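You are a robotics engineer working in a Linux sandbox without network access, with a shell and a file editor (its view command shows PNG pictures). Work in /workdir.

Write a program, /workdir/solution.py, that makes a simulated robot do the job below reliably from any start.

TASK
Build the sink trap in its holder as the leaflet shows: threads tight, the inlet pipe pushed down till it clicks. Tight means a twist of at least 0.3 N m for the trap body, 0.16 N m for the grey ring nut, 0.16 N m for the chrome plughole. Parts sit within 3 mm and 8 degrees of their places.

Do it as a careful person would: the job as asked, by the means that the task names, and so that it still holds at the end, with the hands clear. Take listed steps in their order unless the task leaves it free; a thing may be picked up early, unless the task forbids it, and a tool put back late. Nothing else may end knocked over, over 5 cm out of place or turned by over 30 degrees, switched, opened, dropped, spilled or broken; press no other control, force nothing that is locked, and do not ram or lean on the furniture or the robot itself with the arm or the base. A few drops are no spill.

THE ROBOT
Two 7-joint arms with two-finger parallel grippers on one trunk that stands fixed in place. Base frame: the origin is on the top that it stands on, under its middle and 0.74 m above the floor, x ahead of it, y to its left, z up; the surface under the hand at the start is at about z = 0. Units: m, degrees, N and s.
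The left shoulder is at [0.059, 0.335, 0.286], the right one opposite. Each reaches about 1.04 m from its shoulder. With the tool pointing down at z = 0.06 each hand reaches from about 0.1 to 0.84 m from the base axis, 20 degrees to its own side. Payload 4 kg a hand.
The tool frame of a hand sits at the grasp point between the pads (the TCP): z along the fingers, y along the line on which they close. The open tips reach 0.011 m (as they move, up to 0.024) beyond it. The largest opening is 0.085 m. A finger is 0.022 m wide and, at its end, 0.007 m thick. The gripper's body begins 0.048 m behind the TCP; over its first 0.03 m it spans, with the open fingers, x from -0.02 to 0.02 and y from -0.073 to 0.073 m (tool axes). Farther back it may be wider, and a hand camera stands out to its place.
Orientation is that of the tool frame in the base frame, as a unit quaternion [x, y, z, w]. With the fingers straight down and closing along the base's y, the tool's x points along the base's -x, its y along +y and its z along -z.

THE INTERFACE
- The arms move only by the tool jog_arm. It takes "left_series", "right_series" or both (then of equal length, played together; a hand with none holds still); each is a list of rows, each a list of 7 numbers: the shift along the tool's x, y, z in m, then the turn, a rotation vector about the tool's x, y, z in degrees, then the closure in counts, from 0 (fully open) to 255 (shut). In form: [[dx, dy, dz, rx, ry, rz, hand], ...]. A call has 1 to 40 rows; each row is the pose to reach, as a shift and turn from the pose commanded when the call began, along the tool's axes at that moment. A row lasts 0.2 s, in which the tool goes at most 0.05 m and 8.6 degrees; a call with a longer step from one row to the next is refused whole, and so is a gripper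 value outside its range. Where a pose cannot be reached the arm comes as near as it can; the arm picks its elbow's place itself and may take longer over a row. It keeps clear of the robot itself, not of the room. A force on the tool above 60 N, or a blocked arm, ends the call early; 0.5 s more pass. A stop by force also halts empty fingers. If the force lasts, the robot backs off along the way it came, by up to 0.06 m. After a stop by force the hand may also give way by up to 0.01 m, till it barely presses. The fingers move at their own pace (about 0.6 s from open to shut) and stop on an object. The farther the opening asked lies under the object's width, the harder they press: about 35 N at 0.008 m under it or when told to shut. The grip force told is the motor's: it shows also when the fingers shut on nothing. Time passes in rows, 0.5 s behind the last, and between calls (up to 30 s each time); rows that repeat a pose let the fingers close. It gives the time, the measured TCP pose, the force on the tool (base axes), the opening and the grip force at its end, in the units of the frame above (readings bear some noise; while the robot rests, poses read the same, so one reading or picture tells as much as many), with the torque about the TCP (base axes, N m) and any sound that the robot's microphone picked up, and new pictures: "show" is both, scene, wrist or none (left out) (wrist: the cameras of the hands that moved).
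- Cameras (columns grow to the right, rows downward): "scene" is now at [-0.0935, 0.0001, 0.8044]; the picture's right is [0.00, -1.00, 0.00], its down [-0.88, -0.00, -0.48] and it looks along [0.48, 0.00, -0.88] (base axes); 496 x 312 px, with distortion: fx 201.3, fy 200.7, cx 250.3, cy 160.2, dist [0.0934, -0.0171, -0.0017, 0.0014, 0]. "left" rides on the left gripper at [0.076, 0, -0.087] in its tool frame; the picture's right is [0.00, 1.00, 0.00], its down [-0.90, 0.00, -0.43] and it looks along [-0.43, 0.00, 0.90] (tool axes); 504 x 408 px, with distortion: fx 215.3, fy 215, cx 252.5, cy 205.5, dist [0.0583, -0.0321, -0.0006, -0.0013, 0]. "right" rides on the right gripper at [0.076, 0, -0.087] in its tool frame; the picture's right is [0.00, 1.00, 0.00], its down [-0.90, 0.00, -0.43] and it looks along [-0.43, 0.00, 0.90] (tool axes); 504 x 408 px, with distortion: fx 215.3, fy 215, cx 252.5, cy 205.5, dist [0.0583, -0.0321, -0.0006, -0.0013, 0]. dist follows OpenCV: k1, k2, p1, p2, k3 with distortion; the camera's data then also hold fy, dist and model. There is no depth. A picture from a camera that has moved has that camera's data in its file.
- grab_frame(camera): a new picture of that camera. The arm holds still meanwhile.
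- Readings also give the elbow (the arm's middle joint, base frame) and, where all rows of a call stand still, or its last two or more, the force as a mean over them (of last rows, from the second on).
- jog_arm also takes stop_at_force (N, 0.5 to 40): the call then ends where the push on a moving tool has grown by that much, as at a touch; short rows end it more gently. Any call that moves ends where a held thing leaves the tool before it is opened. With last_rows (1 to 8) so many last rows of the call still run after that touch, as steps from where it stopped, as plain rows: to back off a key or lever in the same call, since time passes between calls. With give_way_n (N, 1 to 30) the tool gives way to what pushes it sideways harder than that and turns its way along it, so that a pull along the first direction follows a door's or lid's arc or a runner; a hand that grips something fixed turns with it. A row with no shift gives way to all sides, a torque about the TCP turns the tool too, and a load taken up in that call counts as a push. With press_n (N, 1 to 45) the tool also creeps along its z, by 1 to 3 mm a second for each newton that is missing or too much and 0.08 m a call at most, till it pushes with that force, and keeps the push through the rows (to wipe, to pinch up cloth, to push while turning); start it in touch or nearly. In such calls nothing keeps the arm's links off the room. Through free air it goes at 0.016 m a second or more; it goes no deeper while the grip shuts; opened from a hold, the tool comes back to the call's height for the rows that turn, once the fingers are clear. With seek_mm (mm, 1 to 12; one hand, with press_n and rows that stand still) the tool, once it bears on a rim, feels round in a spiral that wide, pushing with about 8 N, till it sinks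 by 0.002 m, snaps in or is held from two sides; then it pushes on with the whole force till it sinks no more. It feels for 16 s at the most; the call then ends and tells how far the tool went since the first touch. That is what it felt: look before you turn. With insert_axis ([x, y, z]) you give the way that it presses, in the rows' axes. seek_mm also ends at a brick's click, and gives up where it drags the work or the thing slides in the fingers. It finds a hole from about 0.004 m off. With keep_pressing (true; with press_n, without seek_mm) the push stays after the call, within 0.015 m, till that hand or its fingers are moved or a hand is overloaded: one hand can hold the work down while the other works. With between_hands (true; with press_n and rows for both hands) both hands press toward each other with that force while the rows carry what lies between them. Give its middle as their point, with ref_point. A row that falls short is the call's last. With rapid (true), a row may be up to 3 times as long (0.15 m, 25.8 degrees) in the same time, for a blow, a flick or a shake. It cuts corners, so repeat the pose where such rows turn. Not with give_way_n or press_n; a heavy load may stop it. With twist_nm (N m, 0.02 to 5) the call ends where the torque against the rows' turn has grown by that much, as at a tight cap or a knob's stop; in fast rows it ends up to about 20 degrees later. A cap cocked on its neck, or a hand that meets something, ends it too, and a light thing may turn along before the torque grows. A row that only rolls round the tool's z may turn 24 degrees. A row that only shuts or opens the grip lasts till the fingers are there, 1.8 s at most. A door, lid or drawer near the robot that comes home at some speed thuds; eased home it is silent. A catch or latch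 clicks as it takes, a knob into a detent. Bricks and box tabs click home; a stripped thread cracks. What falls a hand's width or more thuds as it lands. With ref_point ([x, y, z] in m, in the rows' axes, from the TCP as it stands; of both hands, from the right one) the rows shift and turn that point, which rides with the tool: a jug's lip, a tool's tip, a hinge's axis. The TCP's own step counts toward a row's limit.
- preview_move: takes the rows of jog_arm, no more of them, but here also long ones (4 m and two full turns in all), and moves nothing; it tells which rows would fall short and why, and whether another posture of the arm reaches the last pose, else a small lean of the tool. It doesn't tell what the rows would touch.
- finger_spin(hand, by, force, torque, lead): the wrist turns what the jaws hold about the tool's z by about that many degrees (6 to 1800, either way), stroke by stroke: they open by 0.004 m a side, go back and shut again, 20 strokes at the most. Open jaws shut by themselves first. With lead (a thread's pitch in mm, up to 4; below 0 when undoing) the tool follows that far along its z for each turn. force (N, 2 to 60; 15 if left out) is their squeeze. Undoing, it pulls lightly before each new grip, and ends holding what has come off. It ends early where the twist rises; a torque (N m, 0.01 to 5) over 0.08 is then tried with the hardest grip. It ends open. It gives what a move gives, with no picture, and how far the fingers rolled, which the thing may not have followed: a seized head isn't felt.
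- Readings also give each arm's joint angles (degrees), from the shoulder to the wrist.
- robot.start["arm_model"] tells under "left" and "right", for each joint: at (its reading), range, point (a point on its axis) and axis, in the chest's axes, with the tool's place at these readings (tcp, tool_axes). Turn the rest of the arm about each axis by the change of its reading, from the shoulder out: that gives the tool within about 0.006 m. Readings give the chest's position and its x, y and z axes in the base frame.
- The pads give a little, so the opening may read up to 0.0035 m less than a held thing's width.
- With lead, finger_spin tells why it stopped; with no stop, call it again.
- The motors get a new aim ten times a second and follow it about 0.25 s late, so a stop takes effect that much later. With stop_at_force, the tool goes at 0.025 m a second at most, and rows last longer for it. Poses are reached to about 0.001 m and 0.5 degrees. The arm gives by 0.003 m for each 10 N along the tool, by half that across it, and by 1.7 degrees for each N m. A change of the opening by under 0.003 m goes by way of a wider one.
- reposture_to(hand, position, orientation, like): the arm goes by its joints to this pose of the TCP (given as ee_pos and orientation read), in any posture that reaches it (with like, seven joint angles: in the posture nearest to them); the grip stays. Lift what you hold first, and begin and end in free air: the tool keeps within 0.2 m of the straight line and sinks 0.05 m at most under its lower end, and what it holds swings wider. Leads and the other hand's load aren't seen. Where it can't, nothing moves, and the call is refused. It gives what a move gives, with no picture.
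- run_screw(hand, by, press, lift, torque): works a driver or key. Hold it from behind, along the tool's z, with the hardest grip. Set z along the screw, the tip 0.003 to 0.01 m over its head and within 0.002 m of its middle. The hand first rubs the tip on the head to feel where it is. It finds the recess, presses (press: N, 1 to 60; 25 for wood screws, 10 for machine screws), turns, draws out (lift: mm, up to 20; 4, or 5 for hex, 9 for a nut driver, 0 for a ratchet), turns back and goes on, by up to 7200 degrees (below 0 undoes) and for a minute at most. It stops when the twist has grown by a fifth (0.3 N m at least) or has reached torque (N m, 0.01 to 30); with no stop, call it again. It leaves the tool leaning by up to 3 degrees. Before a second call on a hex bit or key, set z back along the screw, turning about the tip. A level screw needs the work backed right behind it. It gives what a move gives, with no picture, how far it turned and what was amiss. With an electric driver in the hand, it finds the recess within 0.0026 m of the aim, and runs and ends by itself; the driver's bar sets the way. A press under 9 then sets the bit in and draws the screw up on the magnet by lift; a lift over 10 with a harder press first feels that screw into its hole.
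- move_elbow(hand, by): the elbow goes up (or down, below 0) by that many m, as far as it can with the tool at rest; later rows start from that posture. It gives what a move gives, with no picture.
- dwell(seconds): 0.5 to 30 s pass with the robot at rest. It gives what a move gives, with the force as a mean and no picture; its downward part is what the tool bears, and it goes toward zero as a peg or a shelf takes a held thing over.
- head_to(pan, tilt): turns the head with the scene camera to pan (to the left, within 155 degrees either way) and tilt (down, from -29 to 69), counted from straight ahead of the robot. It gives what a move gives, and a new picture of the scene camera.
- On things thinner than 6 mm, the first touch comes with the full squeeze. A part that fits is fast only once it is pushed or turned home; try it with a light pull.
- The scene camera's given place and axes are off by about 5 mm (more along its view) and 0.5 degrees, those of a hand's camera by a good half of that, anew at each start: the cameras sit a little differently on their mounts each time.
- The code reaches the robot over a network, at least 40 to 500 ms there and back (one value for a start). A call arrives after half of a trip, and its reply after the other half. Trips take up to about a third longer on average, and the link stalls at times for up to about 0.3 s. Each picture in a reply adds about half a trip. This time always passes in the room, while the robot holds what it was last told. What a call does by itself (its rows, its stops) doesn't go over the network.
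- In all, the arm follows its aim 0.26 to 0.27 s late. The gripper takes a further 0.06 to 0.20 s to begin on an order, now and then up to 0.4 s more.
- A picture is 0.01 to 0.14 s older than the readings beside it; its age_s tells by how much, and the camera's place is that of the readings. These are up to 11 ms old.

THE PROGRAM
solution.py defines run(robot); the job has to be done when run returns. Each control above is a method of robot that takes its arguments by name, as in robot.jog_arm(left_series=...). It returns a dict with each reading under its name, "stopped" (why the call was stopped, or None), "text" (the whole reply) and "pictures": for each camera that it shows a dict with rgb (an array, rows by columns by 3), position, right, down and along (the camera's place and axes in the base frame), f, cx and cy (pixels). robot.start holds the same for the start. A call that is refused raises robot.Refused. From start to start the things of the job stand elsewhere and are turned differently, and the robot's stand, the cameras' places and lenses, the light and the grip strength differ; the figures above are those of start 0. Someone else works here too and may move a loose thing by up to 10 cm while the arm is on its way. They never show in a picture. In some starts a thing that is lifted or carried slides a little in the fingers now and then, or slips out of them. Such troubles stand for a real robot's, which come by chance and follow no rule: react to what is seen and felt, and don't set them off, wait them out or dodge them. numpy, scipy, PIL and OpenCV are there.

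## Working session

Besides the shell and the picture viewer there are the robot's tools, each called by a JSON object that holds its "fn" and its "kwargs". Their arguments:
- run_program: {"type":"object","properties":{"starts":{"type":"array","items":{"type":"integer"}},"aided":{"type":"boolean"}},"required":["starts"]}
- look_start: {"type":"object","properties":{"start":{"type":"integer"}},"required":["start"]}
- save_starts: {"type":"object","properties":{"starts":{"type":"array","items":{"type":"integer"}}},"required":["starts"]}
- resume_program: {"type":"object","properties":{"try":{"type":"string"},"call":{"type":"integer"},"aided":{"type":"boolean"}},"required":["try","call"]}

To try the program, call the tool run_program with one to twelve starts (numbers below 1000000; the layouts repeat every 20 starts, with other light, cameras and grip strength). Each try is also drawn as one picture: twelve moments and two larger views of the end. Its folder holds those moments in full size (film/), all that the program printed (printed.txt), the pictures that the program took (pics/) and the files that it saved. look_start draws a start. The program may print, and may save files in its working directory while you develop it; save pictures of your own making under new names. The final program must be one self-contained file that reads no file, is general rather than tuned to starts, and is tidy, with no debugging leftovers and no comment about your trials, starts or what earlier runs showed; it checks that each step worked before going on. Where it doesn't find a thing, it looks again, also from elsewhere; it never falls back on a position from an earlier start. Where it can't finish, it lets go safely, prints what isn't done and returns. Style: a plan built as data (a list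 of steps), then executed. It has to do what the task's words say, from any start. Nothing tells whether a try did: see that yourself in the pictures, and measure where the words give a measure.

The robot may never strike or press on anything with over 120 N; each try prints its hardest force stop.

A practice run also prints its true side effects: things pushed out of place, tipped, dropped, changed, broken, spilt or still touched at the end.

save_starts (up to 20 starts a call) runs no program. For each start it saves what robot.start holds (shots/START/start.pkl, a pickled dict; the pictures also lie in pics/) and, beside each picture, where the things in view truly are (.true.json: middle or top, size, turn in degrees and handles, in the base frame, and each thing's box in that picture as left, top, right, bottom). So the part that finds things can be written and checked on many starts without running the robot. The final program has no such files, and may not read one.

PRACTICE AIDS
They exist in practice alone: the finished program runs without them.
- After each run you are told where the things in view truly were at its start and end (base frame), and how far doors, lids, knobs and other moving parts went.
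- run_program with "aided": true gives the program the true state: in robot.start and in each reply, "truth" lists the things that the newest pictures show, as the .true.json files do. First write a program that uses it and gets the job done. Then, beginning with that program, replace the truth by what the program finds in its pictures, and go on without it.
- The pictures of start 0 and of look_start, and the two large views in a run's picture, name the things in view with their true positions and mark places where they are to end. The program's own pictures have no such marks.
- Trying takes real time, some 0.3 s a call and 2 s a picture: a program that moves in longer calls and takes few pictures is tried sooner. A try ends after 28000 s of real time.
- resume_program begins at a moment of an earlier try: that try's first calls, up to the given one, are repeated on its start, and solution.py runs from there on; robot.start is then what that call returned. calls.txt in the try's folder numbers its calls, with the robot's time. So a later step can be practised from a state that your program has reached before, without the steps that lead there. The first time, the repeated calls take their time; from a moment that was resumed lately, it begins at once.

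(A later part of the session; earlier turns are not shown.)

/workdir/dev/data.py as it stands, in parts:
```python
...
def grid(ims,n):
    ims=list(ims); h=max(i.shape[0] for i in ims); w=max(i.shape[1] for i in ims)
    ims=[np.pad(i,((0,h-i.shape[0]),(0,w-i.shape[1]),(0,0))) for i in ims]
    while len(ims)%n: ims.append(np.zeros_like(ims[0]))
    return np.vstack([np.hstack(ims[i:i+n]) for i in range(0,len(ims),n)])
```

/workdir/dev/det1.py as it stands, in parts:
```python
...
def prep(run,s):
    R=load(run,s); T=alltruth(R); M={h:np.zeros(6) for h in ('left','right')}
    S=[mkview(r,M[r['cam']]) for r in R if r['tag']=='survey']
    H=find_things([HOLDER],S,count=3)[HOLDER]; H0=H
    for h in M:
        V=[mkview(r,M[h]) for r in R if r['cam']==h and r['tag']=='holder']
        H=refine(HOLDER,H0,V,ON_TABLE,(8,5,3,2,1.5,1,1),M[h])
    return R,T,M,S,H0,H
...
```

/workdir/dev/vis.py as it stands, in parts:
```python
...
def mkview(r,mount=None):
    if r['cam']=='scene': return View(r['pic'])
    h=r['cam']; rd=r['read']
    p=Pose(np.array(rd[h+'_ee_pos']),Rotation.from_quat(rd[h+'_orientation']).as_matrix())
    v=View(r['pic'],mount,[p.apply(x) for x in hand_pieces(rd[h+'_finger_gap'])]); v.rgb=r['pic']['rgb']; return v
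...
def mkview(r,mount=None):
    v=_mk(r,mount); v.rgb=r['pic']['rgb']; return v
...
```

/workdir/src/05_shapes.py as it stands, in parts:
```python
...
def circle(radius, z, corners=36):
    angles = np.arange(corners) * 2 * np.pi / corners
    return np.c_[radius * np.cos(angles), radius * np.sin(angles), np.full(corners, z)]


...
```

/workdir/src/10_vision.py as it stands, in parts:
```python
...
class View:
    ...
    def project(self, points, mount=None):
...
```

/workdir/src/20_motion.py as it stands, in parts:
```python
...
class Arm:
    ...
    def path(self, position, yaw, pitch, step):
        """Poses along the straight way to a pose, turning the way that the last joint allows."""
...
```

```bash
cd /workdir && python - <<'E'
import sys; sys.path.insert(0,'/workdir/dev')
from det1 import *
R,T,M,S,H0,H=prep(23,28)
ims=[]
for v in (S[1],S[2],S[4],S[5],mkview(R[0])):
    im=cv2.resize(v.rgb[:,:,::-1],None,fx=2,fy=2,interpolation=cv2.INTER_CUBIC)
    for z,col in ((0,(0,255,255)),(0.1,(255,0,255)),(0.2,(255,255,0))):
        for p in v.project(circle(0.055,z,24)): cv2.circle(im,(int(p[0]*2),int(p[1]*2)),1,col,-1)
    ims.append(im[:500] if v.rgb.shape[0]>320 else im[124:])
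cv2.imwrite('/tmp/a.png',grid([ims[1],ims[2],ims[3],ims[4]],2))
E
```

```text
(no output)
```

View /tmp/a.png

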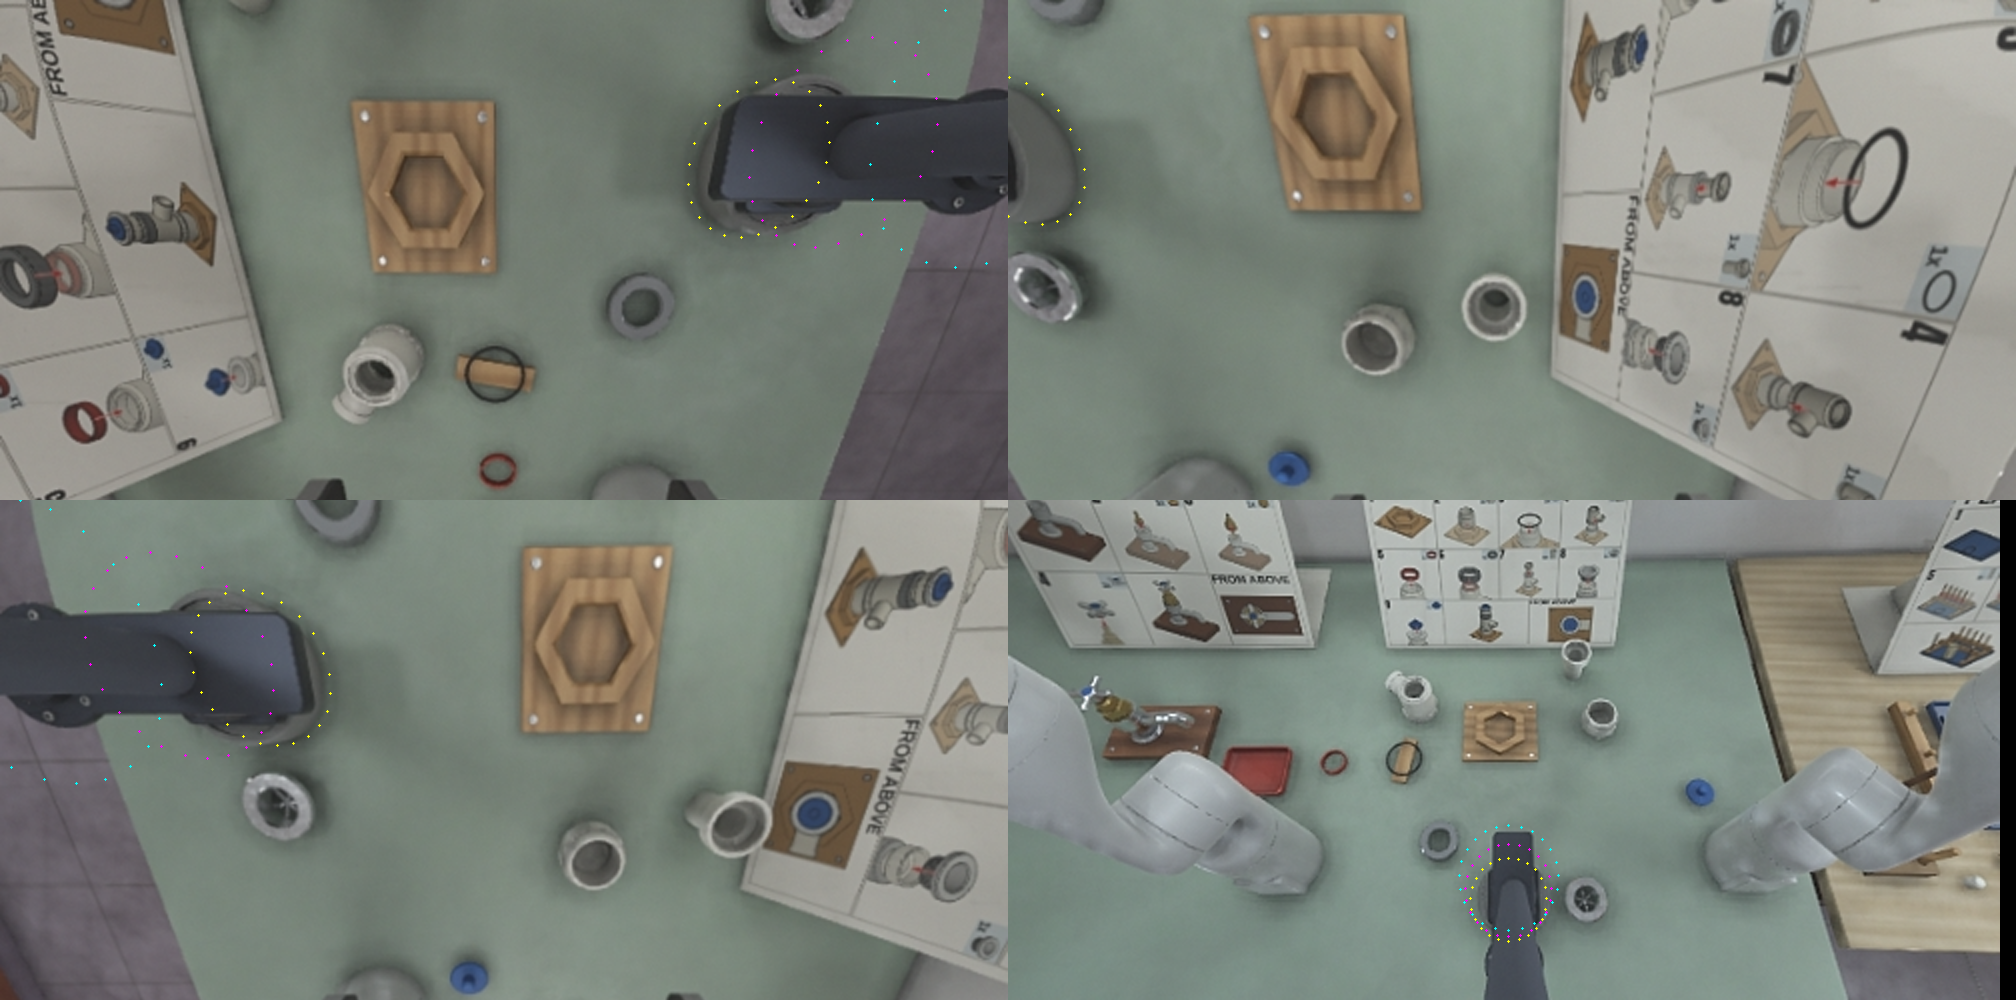

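```bash
cd /workdir && grep '^left' runs/024_start28/printed.txt | sed -E 's/the arm would meet//g; s/row([0-9]+)[0-9,]*/r\1/g; s/joint 4 at its end \(1 is at the shoulde/J4/g' | cut -c1-420
```

```text
left (0.0, -0.102) 0.444 0:[22]r22  the robot's body;  0.035  30:ok 60:ok 90:ok 120:ok 150:[10]r10  the robot's body;  0.032  180:[11]r11  the robot's body;  0.035  210:[15]r15  the robot's body;  0.021  300:[30]r25  the robot's body;  0.0 m  330:ok
left (0.083, 0.111) 0.23 0:[22]r22 J4 0.012  30:[18]r18 J4 0.031  60:[14]r14 J4 0.022  90:[10]r10 J4 0.031  120:[9]r9 J4 0.012  150:[9]r9 J4 0.012  180:[11]r11 J4 0.022  210:[15]r15 joint 4, 7 at its end (1 is at the shou 0.034  240:[19]r19 joint 4, 7 at its end (1 is at the shou 0.033  330:[26]r26 J4 0.013 
left (0.115, 0.008) 0.335 0:ok 30:ok 60:ok 90:ok 120:ok 150:ok 180:ok 210:ok 240:ok 330:ok
left (0.064, -0.094) 0.432 0:ok 30:ok 60:ok 90:ok 120:ok 150:ok 180:ok 210:[15]r15  the robot's body;  0.007  240:ok 330:ok
left (0.134, 0.027) 0.321 0:ok 30:ok 60:ok 90:ok 120:ok 150:ok 180:ok 210:ok 240:ok 330:ok
left (0.158, -0.293) 0.638 0:[22]r16  the other arm;  0.007  30:[18]r13  the other arm;  0.027  60:[14]r11  the other arm;  0.048  90:[11]r7  the other arm;  0.038  120:[11]r7  the other arm;  0.046  150:[11]r7  the other arm;  0.035  180:[11]r7  the other arm;  0.012  210:[15]r11  the other arm;  0.015  240:[19]r16  the other arm;  0.057  330:[26]r22  the other arm;  0.009 
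left (0.149, -0.265) 0.609 0:[22]r19  the other arm;  0.06 m 30:[18]r13  the other arm;  0.015  60:[14]r10  the other arm;  0.032  90:[11]r7  the other arm;  0.011  120:[11]r7  the other arm;  0.036  150:[11]r7  the other arm;  0.033  180:[11]r8  the other arm;  0.058  210:[15]r11  the other arm;  0.007  240:[19]r15  the other arm;  0.006  330:[26]r21  the other arm;  0.006 
left (0.236, -0.38) 0.738 0:[22]r17 J4 0.024  30:[18]r13 J4 0.02 m 60:[14]r9 J4 0.004  90:[12]r8 J4 0.05 m 120:[12]r8 J4 0.05 m 150:[12]r8 J4 0.05 m 180:[12]r8 J4 0.05 m 210:[15]r10 J4 0.01 m 240:[19]r14 J4 0.021  330:[26]r20 J4 0.011 
left (0.128, -0.187) 0.529 0:ok 30:ok 60:[14]r11  the other arm;  0.04 m 90:ok 120:ok 150:ok 180:ok 210:ok 240:ok 330:ok
```

```bash
cd /workdir; ls; ls src dev runs | head -120; cat src/00_head.py src/05_shapes.py
```

```text
dev
pics
runs
shots
solution.py
src
start0
tab.py
dev:
cal1.py
cal2.py
cal3.py
data.py
det1.py
e1.py
e10.py
e11.py
e12.py
e13.py
e14.py
e15.py
e2.py
e3.py
e4.py
e5.py
e6.py
e7.py
e8.py
e9.py
k1.py
k2.py
kin.py
lib0.py
lib1.py
rec.py
s1.py
s2.py
s3.py
util.py
vis.py

runs:
002_start1
003_start0
004_start0
005_start0
006_start0
007_start0
008_start0
009_start0
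010_start0
011_start0
012_start0
013_start0
014_start0
015_start0
016_start0
017_start0
018_start0
019_start0
020_start0
021_start25
021_start31
022_start28
023_start20
023_start21
023_start22
023_start23
023_start24
023_start25
023_start26
023_start27
023_start28
023_start29
024_start28

src:
00_head.py
05_shapes.py
10_vision.py
20_motion.py
import math
from dataclasses import dataclass

import cv2
import numpy as np
from scipy.spatial.transform import Rotation

UP = np.array([0.0, 0.0, 1.0])


class Trouble(Exception):
    """A step cannot be completed."""


def wrap(angle, period=360.0):
    return (angle + period / 2) % period - period / 2


def heading(angle):
    return np.array([math.cos(math.radians(angle)), math.sin(math.radians(angle)), 0.0])


def bearing(vector):
    return math.degrees(math.atan2(vector[1], vector[0]))


def turn_matrix(rotation_vector):
    return cv2.Rodrigues(np.asarray(rotation_vector, float))[0]


def yaw_matrix(angle):
    return turn_matrix(UP * math.radians(angle))


def at_height(point, z):
    return np.array([point[0], point[1], z])


# ---------------------------------------------------------------- shapes


def circle(radius, z, corners=36):
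    angles = np.arange(corners) * 2 * np.pi / corners
    return np.c_[radius * np.cos(angles), radius * np.sin(angles), np.full(corners, z)]


def turned(*profile):
    """The convex piece through circles given as (radius, height)."""
    return np.vstack([circle(radius, z) for radius, z in profile])


def block(low, high):
    return np.array([[x, y, z] for x in (low[0], high[0]) for y in (low[1], high[1]) for z in (low[2], high[2])])


def spout(*profile):
    """A turned piece along x, at the height of the trap body's outlet."""
    return turned(*profile)[:, [2, 0, 1]] + [0, 0, 0.035]


@dataclass(frozen=True, eq=False)
class Shape:
    """A thing as the cameras see it, standing on its foot at the origin."""
    name: str
    paint: str
    pieces: tuple  # convex pieces that make up its outline
    marks: tuple = ()  # round edges seen from above (an opening, screw heads) as x, y, z, radius
    period: float = 0.0  # it looks the same after a turn by this angle; 0 for a round thing

    @property
    def height(self):
        return max(piece[:, 2].max() for piece in self.pieces)


HOLDER = Shape("holder", "wood", (block((-0.0546, -0.0616, 0), (0.0546, 0.0616, 0.006)),),
               marks=tuple((x, y, 0.007, 0.0033) for x in (-0.045, 0.045) for y in (-0.052, 0.052)), period=180)
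BOTTOM = Shape("trap bottom", "white",
               (np.vstack([circle(0.029, 0, 6), circle(0.029, 0.016, 6)]),
                turned((0.029, 0.016), (0.029, 0.038)), turned((0.025, 0.038), (0.025, 0.052))),
               marks=((0, 0, 0.052, 0.021),), period=60)
RING = Shape("black sealing ring", "black", (turned((0.028, 0), (0.030, 0.002), (0.028, 0.004)),),
             marks=((0, 0, 0.002, 0.026),))
BODY = Shape("trap body", "white",
             (turned((0.0295, 0), (0.0295, 0.013)), turned((0.027, 0.013), (0.027, 0.064)),
              turned((0.024, 0.064), (0.024, 0.072)), spout((0.016, 0.02), (0.016, 0.048)),
              spout((0.019, 0.048), (0.019, 0.058))), marks=((0, 0, 0.072, 0.0205),), period=360)
SEAL = Shape("red seal", "red", (turned((0.020, 0), (0.020, 0.011)),), marks=((0, 0, 0.011, 0.0165),))
NUT = Shape("grey ring nut", "grey", (turned((0.0285, 0), (0.0285, 0.016), (0.027, 0.018)),), marks=((0, 0, 0.018, 0.017),))
PIPE = Shape("inlet pipe", "white",
             (turned((0.0165, 0), (0.0165, 0.05)), turned((0.0165, 0.048), (0.0245, 0.053), (0.0245, 0.072))),
             marks=((0, 0, 0.072, 0.0205),))
PLUGHOLE = Shape("chrome plughole", "chrome",
                 (turned((0.019, 0), (0.019, 0.02)), turned((0.029, 0.02), (0.029, 0.025), (0.027, 0.027))),
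                 marks=((0, 0, 0.027, 0.017),))
STOPPER = Shape("blue stopper", "blue",
                (turned((0.016, 0), (0.016, 0.009)), turned((0.021, 0.009), (0.021, 0.013)),
                 turned((0.0065, 0.013), (0.0065, 0.028))))
PARTS = (BOTTOM, RING, BODY, SEAL, NUT, PIPE, PLUGHOLE, STOPPER)


@dataclass
class Pose:
    """Where a thing's foot is, and how the thing is turned."""
    foot: np.ndarray
    axes: np.ndarray
    score: float = 0.0

    @property
    def yaw(self):
        return bearing(self.axes[:, 0])

    @property
    def tilt(self):
        return math.degrees(math.acos(min(1.0, self.axes[2, 2])))

    def apply(self, points):
        return points @ self.axes.T + self.foot

    def nudged(self, change):
        return Pose(self.foot + change[:3], turn_matrix(change[3:]) @ self.axes)


def upright(foot, yaw=0.0):
    return Pose(np.array(foot, float), yaw_matrix(yaw))
```

```bash
cd /workdir; cat src/10_vision.py
```

```text
# ---------------------------------------------------------------- seeing

MOUNT_PLAY = np.array([0.003, 0.003, 0.005, 0.005, 0.005, 0.005])
ON_TABLE = np.array([0.01, 0.01, 0.0, 0.0, 0.0, 0.2])
WORK_AREA = np.array([[-0.1, -0.56], [0.62, 0.5]])


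def ramp(values, zero, one):
    return np.clip((values - zero) / (one - zero), 0, 1)


def sample(image, pixels):
    """The image's values at an array of pixel places."""
    flat = pixels.reshape(-1, 2).astype(np.float32)
    padded = np.vstack([flat, np.zeros((-len(flat) % 1024, 2), np.float32)]).reshape(-1, 1024, 2)
    values = cv2.remap(image, padded, None, cv2.INTER_LINEAR)
    return values.reshape(-1, *image.shape[2:])[:len(flat)].reshape(*pixels.shape[:-1], *image.shape[2:])


def hand_pieces(gap):
    """Convex pieces of the gripper in the tool frame."""
    half, tip = gap / 2, tip_length(gap)
    pieces = [block((-0.02, -0.04, -0.07), (0.022, 0.04, -0.05))]
    for side in (1, -1):
        pad = block((-0.012, half, tip - 0.04), (0.012, half + 0.009, tip + 0.001))
        knuckle = block((-0.016, half + 0.002, tip - 0.045), (0.016, half + 0.026, tip - 0.036))
        root = block((-0.02, 0.008, -0.072), (0.02, 0.075, -0.068))
        pieces += [pad * [1, side, 1], np.vstack([knuckle, root]) * [1, side, 1]]
    return pieces


class View:
    """One picture: where points appear in it, and what colour it shows there."""

    def __init__(self, picture, mount=None, hand=()):
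        self.origin = np.array(picture["position"], float)
        self.axes = np.array([picture["right"], picture["down"], picture["along"]], float)
        self.focus = np.array([picture["f"], picture.get("fy", picture["f"])])
        self.centre = np.array([picture["cx"], picture["cy"]])
        self.lens = picture.get("dist", [0.0] * 5)
        self.mount = np.zeros(6) if mount is None else mount
        rgb = cv2.GaussianBlur(picture["rgb"].astype(np.float32), (0, 0), 0.6)
        self.clear = np.zeros(rgb.shape[:2], np.float32)
        self.clear[2:-2, 2:-2] = 1
        for piece in hand:
            cv2.fillConvexPoly(self.clear, cv2.convexHull(self.project(piece).round().astype(np.int32)), 0)
        self.read_colours(rgb)

    def read_colours(self, rgb):
        """Colours are judged against the green mat, which takes out light and colour cast."""
        red, green, blue = np.moveaxis(np.log(rgb + 6), 2, 0)
        tones = np.dstack([(red + green + blue) / 3, green - (red + blue) / 2, red - blue])
        seen = tones[::3, ::3][self.clear[::3, ::3] > 0]
        seen = seen[(np.abs(seen[:, 2]) < 0.35) & (seen[:, 0] > np.percentile(seen[:, 0], 15))]
        mat = np.median(seen[seen[:, 1] > np.percentile(seen[:, 1], 85) - 0.03], axis=0)
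        light, greenness, warmth = np.moveaxis(tones - mat, 2, 0)
        foreign = ramp(greenness, -0.02, -0.065)
        neutral = foreign * ramp(np.abs(warmth), 0.4, 0.25) * ramp(greenness, -0.3, -0.2)
        self.paints = {
            "mat": (1 - foreign) * ramp(np.abs(warmth), 0.3, 0.15),
            "white": neutral, "grey": neutral, "chrome": neutral,
            "red": ramp(greenness, -0.1, -0.27) * ramp(warmth, 0.1, 0.3),
            "blue": ramp(warmth, -0.25, -0.8),
            "black": ramp(light, -0.3, -0.8) * ramp(np.abs(warmth), 0.7, 0.4),
            "wood": ramp(warmth, 0.2, 0.45) * ramp(greenness, -0.25, -0.15),
        }
        self.light = light
        level = math.exp(mat[0])
        self.contrast = np.dstack([rgb.mean(axis=2), 2.5 * (rgb[..., 1] - (rgb[..., 0] + rgb[..., 2]) / 2),
                                   0.8 * (rgb[..., 0] - rgb[..., 2])]).astype(np.float32) / level

    def project(self, points, mount=None):
        mount = self.mount if mount is None else mount
        local = (points - self.origin) @ self.axes.T @ turn_matrix(mount[3:]) - mount[:3]
        x, y = np.moveaxis(np.clip(local[..., :2] / np.maximum(local[..., 2:], 1e-3), -1.6, 1.6), -1, 0)
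        k1, k2, p1, p2 = self.lens[:4]
        square = x * x + y * y
        swell = 1 + np.minimum(square, 2.5) * (k1 + k2 * np.minimum(square, 2.5))
        bent = np.stack([x * swell + 2 * p1 * x * y + p2 * (square + 2 * x * x),
                         y * swell + p1 * (square + 2 * y * y) + 2 * p2 * x * y], axis=-1)
        return bent * self.focus + self.centre

    def pixel_size(self, point):
        return max(0.02, (point - self.origin) @ self.axes[2]) / self.focus[0]


def outline(shape, pose, view):
    """Points on a thing's visible edges in its own frame, their outward normals in the picture,
    and which of them belong to marks."""
    flats = [view.project(pose.apply(piece)).astype(np.float32) for piece in shape.pieces]
    orders = [cv2.convexHull(flat, returnPoints=False)[:, 0] for flat in flats]
    spacing = max(2.0, max(np.ptp(flat, axis=0).max() for flat in flats) / 40)
    points, normals = [], []
    for piece, flat, order in zip(shape.pieces, flats, orders):
        loop = np.r_[order, order[0]]
        sides = np.diff(flat[loop], axis=0)
        lengths = np.maximum(np.linalg.norm(sides, axis=1), 1e-6)
        ends = np.r_[0, np.cumsum(lengths)]
        along = np.arange(spacing / 2, ends[-1], spacing)
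        side = np.searchsorted(ends, along) - 1
        share = ((along - ends[side]) / lengths[side])[:, None]
        here = piece[loop[side]] * (1 - share) + piece[loop[side + 1]] * share
        outward = sides[side][:, ::-1] * [1, -1] / lengths[side, None]
        beyond = view.project(pose.apply(here)) + outward
        free = np.ones(len(here), bool)
        for other, other_order in zip(flats, orders):
            if other is not flat:
                corners = other[other_order]
                edges = np.roll(corners, -1, axis=0) - corners
                offsets = beyond[:, None] - corners
                free &= (edges[:, 0] * offsets[..., 1] - edges[:, 1] * offsets[..., 0]).min(axis=1) < 0
        points.append(here[free])
        normals.append(outward[free])
    outer = sum(len(here) for here in points)
    for x, y, z, radius in shape.marks:
        edge = circle(radius, z, int(np.clip(3 * radius / view.pixel_size(pose.foot), 12, 60))) + [x, y, 0]
        flat = view.project(pose.apply(edge))
        sides = np.roll(flat, -1, axis=0) - np.roll(flat, 1, axis=0)
        inward = sides[:, ::-1] * [1, -1] / np.maximum(np.linalg.norm(sides, axis=1), 1e-6)[:, None]
        points.append(edge)
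        normals.append(inward * np.sign(np.sum(inward * (flat.mean(axis=0) - flat))))
    points = np.vstack(points)
    return points, np.vstack(normals), np.arange(len(points)) >= outer


def find_edges(view, pixels, normals, spread, paint=None):
    """How far along each normal the likeliest edge lies, and how distinct it is (0 to 1).

    With paint, only edges where that paint ends count.
    """
    steps = np.arange(-math.ceil(2.5 * spread) - 1.5, math.ceil(2.5 * spread) + 1.6, 0.5)
    places = pixels[:, None] + normals[:, None] * steps[:, None]
    if paint:
        profile = sample(view.paints[paint], places)
        slope = 0.3 * np.maximum(profile[:, :-2] - profile[:, 2:], 0) + 1e-6
    else:
        profile = sample(view.contrast, places)
        slope = np.linalg.norm(profile[:, 2:] - profile[:, :-2], axis=2)
    slope = slope * (sample(view.clear, places)[:, 1:-1] > 0.99)
    steps = steps[1:-1]
    before, middle, after = slope[:, :-2], slope[:, 1:-1], slope[:, 2:]
    peaks = (middle >= before) & (middle > after) & (before > 0) & (after > 0)
    merit = peaks * np.sqrt(np.minimum(middle, 0.15)) * np.exp(-0.5 * (steps[1:-1] / spread) ** 2)
    best = np.arange(len(pixels)), merit.argmax(axis=1)
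    bend = np.minimum(before[best] - 2 * middle[best] + after[best], -1e-9)
    offsets = steps[1:-1][best[1]] + 0.25 * np.clip((before[best] - after[best]) / bend, -1, 1)
    return offsets, peaks[best] * ramp(middle[best], 0.015, 0.06)


def refine(shape, pose, views, freedom, spreads=(3, 2, 1.5, 1, 1), mount=None):
    """Moves a pose until the thing's edges lie on the edges in the views.

    freedom: how far each of the three shifts and three turns may plausibly go (0 holds it).
    With mount, the views' common camera mount is adjusted too, in place.
    The score is the share of the outline that has an edge under it.
    """
    scale = np.r_[freedom, np.zeros(6) if mount is None else MOUNT_PLAY]
    moved = np.zeros(12)
    for spread in spreads:
        rows, misses, weights, seen = [], [], [], 0
        for view in views:
            points, normals, _ = outline(shape, pose, view)
            pixels = view.project(pose.apply(points))
            seen += sample(view.clear, pixels).sum()
            offsets, strength = find_edges(view, pixels, normals, spread, shape.paint if spread > 2 else None)
            slopes = np.zeros((len(points), 12))
            for index in np.flatnonzero(scale):
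                change = np.eye(12)[index] * scale[index] * 0.01
                shifted = view.project(pose.nudged(change[:6]).apply(points), view.mount + change[6:])
                slopes[:, index] = np.sum((shifted - pixels) * normals, axis=1) * 100
            rows.append(slopes)
            misses.append(offsets)
            weights.append(strength)
        rows, misses, weights = np.vstack(rows), np.concatenate(misses), np.concatenate(weights)
        step = np.zeros(12)
        for tolerance in (spread, 0.7 * spread, 0.5 * spread, 0.5 * spread):
            trust = weights / (1 + ((misses - rows @ step) / tolerance) ** 2) ** 2
            step = np.linalg.solve(rows.T @ (rows * trust[:, None]) + np.eye(12), rows.T @ (trust * misses) - moved)
        moved += step
        pose = pose.nudged((step * scale)[:6])
        if mount is not None:
            mount += (step * scale)[6:]
    pose.score = float(np.sum(weights * (np.abs(misses - rows @ step) < 1.0)) / max(seen, 20))
    return pose


def floor_grid(area, cell):
    return np.dstack(np.meshgrid(*(np.arange(low, high, cell) for low, high in area.T), [0.0], indexing="ij"))


def likely_places(shape, views, area, level, count):
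    """Places where the views show a patch of a thing's paint as wide as the thing's top."""
    points = np.vstack([piece for piece in shape.pieces if np.allclose(piece[:, :2].mean(axis=0), 0)])
    points = points[points[:, 2] > 0.35 * shape.height]
    radii = np.linalg.norm(points[:, :2], axis=1)
    radius, height = min(radii.max(), 0.055), points[radii > radii.max() - 1e-4, 2].max()
    cell, margin = (0.008, 0.028) if shape is HOLDER else (0.0035, 0.008)
    reach = math.ceil((radius + margin) / cell) * cell
    distance = np.linalg.norm(floor_grid(np.array([[-reach] * 2, [reach + 1e-6] * 2]), cell), axis=2)
    inside = (distance < radius) & (distance > radius - (0.004 if shape is RING else margin))
    outside = (distance > radius + 0.002) & (distance < radius + margin)
    kernels = [(ring / ring.sum()).astype(np.float32) for ring in (inside, outside)]
    grid = floor_grid(area + [[-reach], [reach]], cell) + UP * (level + height)
    total, weight = np.zeros(grid.shape[:2]), np.full(grid.shape[:2], 0.05)
    for view in views:
        pixels = view.project(grid)
        clear = sample(view.clear, pixels)
        both = np.dstack([clear, sample(view.paints[shape.paint], pixels) * clear])
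        inner, outer = (cv2.filter2D(both, -1, kernel) for kernel in kernels)
        usable = np.minimum(inner[..., 0], outer[..., 0]) > 0.5
        total += usable * (inner[..., 1] / (inner[..., 0] + 1e-3) - outer[..., 1] / (outer[..., 0] + 1e-3))
        weight += usable
    merit = (total / weight).astype(np.float32)
    merit[np.any((grid[..., :2] < area[0]) | (grid[..., :2] > area[1]), axis=2)] = 0
    peaks = np.argwhere((merit == cv2.dilate(merit, np.ones((11, 11)))) & (merit > 0.12))
    return [at_height(grid[i, j], level) for i, j in sorted(peaks, key=lambda peak: -merit[tuple(peak)])[:count]]


def paint_match(shape, pose, views, shifts):
    """For each shift of the pose, how well the thing's paint ends at its outline (up to 1)."""
    total, weight = np.zeros(len(shifts)), np.full(len(shifts), 0.1)
    for view in views:
        points, normals, marks = outline(shape, pose, view)
        pixels = view.project(pose.apply(points[~marks]))
        moves = view.project(pose.foot + shifts) - view.project(pose.foot)
        depth = normals[~marks] * max(1.0, 0.002 / view.pixel_size(pose.foot))
        inner, outer = pixels - depth + moves[:, None], pixels + depth + moves[:, None]
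        clear = sample(view.clear, inner) * sample(view.clear, outer)
        paint = view.paints[shape.paint]
        total += np.mean(clear * (sample(paint, inner) - sample(paint, outer)), axis=1)
        weight += clear.mean(axis=1)
    return total / weight


def fit_standing(shape, place, views, reach=0.008):
    """The best pose of a thing that stands near a place; scored by both paint and edges."""
    views = [view for view in views if sample(view.clear, view.project(place + circle(0.02, shape.height, 8))).sum() > 2]
    if not views:
        return upright(place)
    shifts = floor_grid(np.array([[-reach] * 2, [reach + 1e-6] * 2]), reach / 4).reshape(-1, 3)
    trials = [upright(place, yaw) for yaw in np.arange(0, shape.period or 1, 7.5 if shape is HOLDER else 20)]
    merits = np.array([paint_match(shape, trial, views, shifts) for trial in trials])
    turn, shift = np.unravel_index(merits.argmax(), merits.shape)
    pose = Pose(place + shifts[shift], trials[turn].axes)
    if merits.max() > 0.2:
        pose = refine(shape, pose, views, ON_TABLE * [1, 1, 1, 1, 1, shape.period > 0], (2.5, 1.5, 1, 1))
        pose.score = (1.0 if shape is HOLDER else pose.score) * float(paint_match(shape, pose, views, np.zeros((1, 3)))[0])
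    return pose


def find_things(shapes, views, area=WORK_AREA, count=8):
    """Shares out the places that show something among the things sought, the best matches first."""
    matches = [(shape, fit_standing(shape, place, views))
               for shape in shapes for level in ((0.010, 0.0) if shape is RING else (0.0,))
               for place in likely_places(shape, views, area, level, count)]
    found = {}
    for shape, pose in sorted(matches, key=lambda match: -match[1].score):
        taken = any(np.linalg.norm((pose.foot - other.foot)[:2]) < 0.035 for other in found.values())
        if pose.score > 0.25 and shape not in found and not taken:
            found[shape] = pose
    return found
```

```bash
cd /workdir; cat src/20_motion.py; cat dev/s2.py dev/rec.py dev/data.py dev/vis.py
```

```text
# ---------------------------------------------------------------- arms

FULL_GAP = 0.085
WRIST_LENGTH = 0.309
CAMERA_PLACE = np.array([0.076, 0.0, -0.087])


def tool_axes(yaw, pitch=0.0):
    """Fingers down and turned by yaw; pitch leans their tips away from the camera."""
    return yaw_matrix(yaw) @ turn_matrix([0, -math.radians(pitch), 0]) @ np.diag([-1.0, 1.0, -1.0])


def yaw_and_pitch(axes):
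    yaw = bearing(axes[:, 1]) - 90
    return yaw, math.degrees(math.atan2(axes[:, 2] @ heading(yaw), -axes[2, 2]))


def tip_length(gap):
    """How far the finger tips reach beyond the TCP at this opening."""
    return 0.0572 * math.sqrt(1 - ((gap / 2 - 0.0056) / 0.0572) ** 2) - 0.0327


class Link:
    """The connection to the robot, with its newest readings."""

    def __init__(self, robot):
        self.robot = robot
        self.reading = dict(robot.start)
        self.sounds = []

    def call(self, control, **arguments):
        reply = getattr(self.robot, control)(**arguments)
        self.reading.update(reply)
        if reply.get("heard"):
            self.sounds.append(str(reply["heard"]))
        return reply

    def heard(self, *words):
        return any(word in sound for sound in self.sounds for word in words)


class Arm:
    def __init__(self, link, name):
        self.link, self.name = link, name
        self.side = 1 if name == "left" else -1
        self.shoulder = np.array([0.059, 0.335 * self.side, 0.286])
        self.aim, self.aim_axes = self.position, self.axes
        self.opening = FULL_GAP
        self.mount = np.zeros(6)

    def read(self, what):
        return np.array(self.link.reading[f"{self.name}_{what}"], float)

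    @property
    def position(self):
        return self.read("ee_pos")

    @property
    def axes(self):
        return Rotation.from_quat(self.read("orientation")).as_matrix()

    @property
    def yaw(self):
        return yaw_and_pitch(self.aim_axes)[0]

    @property
    def gap(self):
        return float(self.read("finger_gap"))

    def wrist(self, position, yaw, pitch=0.0):
        return position - WRIST_LENGTH * tool_axes(yaw, pitch)[:, 2]

    def stretch(self, position, yaw, pitch=0.0):
        """Distance from shoulder to wrist at this pose."""
        return np.linalg.norm(self.wrist(position, yaw, pitch) - self.shoulder)

    def roll(self, position, yaw, pitch=0.0):
        """The last joint's angle at this pose with the elbow up; positive is anticlockwise."""
        return wrap(yaw + 180 - bearing(self.wrist(position, yaw, pitch) - self.shoulder))

    def yaw_for_roll(self, position, roll):
        return wrap(roll - 180 + bearing(position - self.shoulder))

    def jog(self, rows, **options):
        """Plays rows of shift and turn and keeps track of the commanded pose."""
        closure = float(np.clip(255 * (1 - self.opening / FULL_GAP), 0, 255))
        series = [[float(value) for value in row] + [closure] for row in rows]
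        stopped = self.link.call("jog_arm", **{f"{self.name}_series": series}, **options)["stopped"]
        self.aim = self.aim + self.aim_axes @ series[-1][:3]
        self.aim_axes = self.aim_axes @ turn_matrix(np.radians(series[-1][3:6]))
        shift = self.position - self.aim
        turn = Rotation.from_matrix(self.axes @ self.aim_axes.T).as_rotvec()
        lost = stopped or "press_n" in options or np.linalg.norm(shift) > 0.002 or np.linalg.norm(turn) > 0.02
        trust = 1.0 if lost else 0.3
        self.aim = self.aim + trust * shift
        self.aim_axes = turn_matrix(trust * turn) @ self.aim_axes
        return stopped

    def path(self, position, yaw, pitch, step):
        """Poses along the straight way to a pose, turning the way that the last joint allows."""
        yaw0, pitch0 = yaw_and_pitch(self.aim_axes)
        swing = wrap(bearing(self.wrist(position, yaw, pitch) - self.shoulder)
                     - bearing(self.wrist(self.aim, yaw0, pitch0) - self.shoulder))
        allowed = self.roll(position, yaw, pitch) + self.side * self.read("joint angles")[6] + swing
        turn = allowed + wrap(yaw - yaw0 - allowed)
        count = max(1, math.ceil(max(np.linalg.norm(position - self.aim) / step,
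                                     math.hypot(turn, pitch - pitch0) / 7.5)))
        shares = np.linspace(0, 1, count + 1)[1:]
        return [(self.aim + share * (position - self.aim),
                 tool_axes(yaw0 + share * turn, pitch0 + share * (pitch - pitch0))) for share in shares]

    def rows_for(self, poses):
        return [np.r_[self.aim_axes.T @ (position - self.aim),
                      Rotation.from_matrix(self.aim_axes.T @ axes).as_rotvec(degrees=True)]
                for position, axes in poses]

    def move(self, position, yaw=None, pitch=None, opening=None, step=0.035, **options):
        """Moves straight to a pose; gives the reason if it was stopped on the way."""
        yaw0, pitch0 = yaw_and_pitch(self.aim_axes)
        if opening is not None:
            self.opening = opening
        poses = self.path(np.array(position, float), yaw0 if yaw is None else yaw,
                          pitch0 if pitch is None else pitch, step)
        for first in range(0, len(poses), 22):
            stopped = self.jog(self.rows_for(poses[first:first + 22]), **options)
            if stopped:
                return stopped
        return None

    def set_fingers(self, opening, rows=2):
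        self.opening = opening
        self.jog(np.zeros((rows, 6)))

    def straighten(self, position, yaw):
        """Goes to a pose by the joints, into the posture with the elbow up."""
        swing = -self.side * bearing(position - self.shoulder)
        posture = [swing, 0, 0, 90, 0, 90, -self.side * self.roll(position, yaw)]
        self.link.call("reposture_to", hand=self.name, position=[float(value) for value in position],
                       orientation=[float(value) for value in Rotation.from_matrix(tool_axes(yaw)).as_quat()],
                       like=[float(angle) for angle in posture])
        self.aim, self.aim_axes = self.position, self.axes
def rough_holder(pic):
    res=0.004
    X,Y=np.meshgrid(np.arange(0.1,0.5,res),np.arange(-0.3,0.3,res),indexing='ij')
    P=np.stack([X.ravel(),Y.ravel(),np.full(X.size,0.01)],1)-pic['position']
    x=P@pic['right']/(P@pic['along']); y=P@pic['down']/(P@pic['along'])
    k1,k2=pic['dist'][:2]; r2=x*x+y*y; g=1+k1*r2+k2*r2*r2
    im=cv2.remap(pic['rgb'],(pic['f']*x*g+pic['cx']).reshape(X.shape).astype(np.float32),(pic['fy']*y*g+pic['cy']).reshape(X.shape).astype(np.float32),cv2.INTER_LINEAR)
    l=np.log(im+4.0); b=l[...,0]-l[...,2]; b-=np.median(b); rg=l[...,0]-l[...,1]; rg-=np.median(rg)
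    w=((b>0.3)&(rg<0.7*b+0.05)).astype(np.float32)
    s=cv2.blur(w,(27,27)); i=np.argmax(s)
    return np.array([X.ravel()[i],Y.ravel()[i],0])
def run(robot):
    link=Link(robot); arms=[Arm(link,'left'),Arm(link,'right')]
    for a in arms:
        a.move(at_height(a.position,0.38))
        a.straighten(np.array([0.25,0.62*a.side,0.38]),150*a.side)
    r=link.call('head_to',pan=0,tilt=62); rec(link,'scene','scene'); H=rough_holder(r['pictures']['scene']); print(H)
    def look(a,p,yaw,tag,pitch=0):
        st=a.move(p,yaw,pitch); a.set_fingers(FULL_GAP,1); rec(link,a.name,tag); REC[-1]['read']={k:v for k,v in link.reading.items() if k not in('pictures','truth')}
        if st or np.linalg.norm(a.position-p)>0.003: print(tag,a.name,st,a.position,p,a.read('joint angles'))
    for a in arms:
        for x,y,yaw in ((0.32,0.33,90),(0.40,0.12,90),(0.20,0.10,90)):
            look(a,np.array([x,y*a.side,0.32]),yaw*a.side,'survey')
        for roll,z,back in ((-100,0.20,0.05),(-100,0.12,0.02),(0,0.12,0.02),(0,0.20,0.0),(100,0.20,0.05),(100,0.12,0.02)):
            yaw=a.yaw_for_roll(H,roll)
            look(a,at_height(H+back*heading(yaw),z),yaw,'holder')
        a.move(at_height(a.position,0.3),a.yaw_for_roll(a.position,-60*a.side))
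        a.move([0.25,0.62*a.side,0.38],150*a.side)
    dump()


import pickle
REC=[]
def rec(link,cam,tag):
    r=link.call('grab_frame',camera=cam)
    pic=dict(r['pictures'][cam]); pic['rgb']=cv2.imencode('.png',pic['rgb'])[1]
    REC.append({'tag':tag,'cam':cam,'pic':pic,'truth':r.get('truth'),'read':{k:v for k,v in r.items() if k not in('pictures','truth')}})
def dump(): pickle.dump(REC,open('rec.pkl','wb'))
import pickle,glob,cv2,numpy as np
def load(run,start='*'):
    d=glob.glob(f'/workdir/runs/{run:03d}_start{start}')[0]
    R=pickle.load(open(d+'/rec.pkl','rb'))
    for r in R:
        r['pic']['rgb']=cv2.imdecode(r['pic']['rgb'],1)
        r['T']={t['name']:t for t in r['truth'] or []}
    return R
def alltruth(R):
    T={}
    for r in R: T.update(r['T'])
    return T
def grid(ims,n):
    ims=list(ims); h=max(i.shape[0] for i in ims); w=max(i.shape[1] for i in ims)
    ims=[np.pad(i,((0,h-i.shape[0]),(0,w-i.shape[1]),(0,0))) for i in ims]
    while len(ims)%n: ims.append(np.zeros_like(ims[0]))
    return np.vstack([np.hstack(ims[i:i+n]) for i in range(0,len(ims),n)])
import sys; sys.path.insert(0,'/workdir/dev')
from data import *
import glob
for f in sorted(glob.glob('/workdir/src/*.py')): exec(compile(open(f).read(),f,'exec'),globals())
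def mkview(r,mount=None):
    if r['cam']=='scene': return View(r['pic'])
    h=r['cam']; rd=r['read']
    p=Pose(np.array(rd[h+'_ee_pos']),Rotation.from_quat(rd[h+'_orientation']).as_matrix())
    v=View(r['pic'],mount,[p.apply(x) for x in hand_pieces(rd[h+'_finger_gap'])]); v.rgb=r['pic']['rgb']; return v
_mk=mkview
def mkview(r,mount=None):
    v=_mk(r,mount); v.rgb=r['pic']['rgb']; return v
def truepose(shape,T):
    t=T[shape.name]; c=np.array(t['centre'],float); yaw=t['yaw']
    if shape is BODY: c-=0.014*heading(yaw)
    if shape is BOTTOM: yaw+=30
    return upright([c[0],c[1],t['foot_top_z'][0]],yaw)
def draw(view,items,centre=None,half=70,scale=4):
    if centre is None: u,v=252,204; hx,hy=252,204
    else: u,v=view.project(np.array(centre)[None])[0]; hx=hy=half
    M=np.array([[1/scale,0,u-hx],[0,1/scale,v-hy]])
    im=cv2.warpAffine(view.rgb[:,:,::-1].copy(),M,(int(2*hx*scale),int(2*hy*scale)),flags=cv2.INTER_CUBIC|cv2.WARP_INVERSE_MAP)
    for shape,pose in items:
        pts,n,inner=outline(shape,pose,view); px=view.project(pose.apply(pts)); ok=sample(view.clear,px)>0.5
        for p,o in zip((px-[u-hx,v-hy])*scale,ok):
            cv2.circle(im,(int(round(p[0])),int(round(p[1]))),1,(255,0,255) if o else (0,255,255),-1)
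    return im
```

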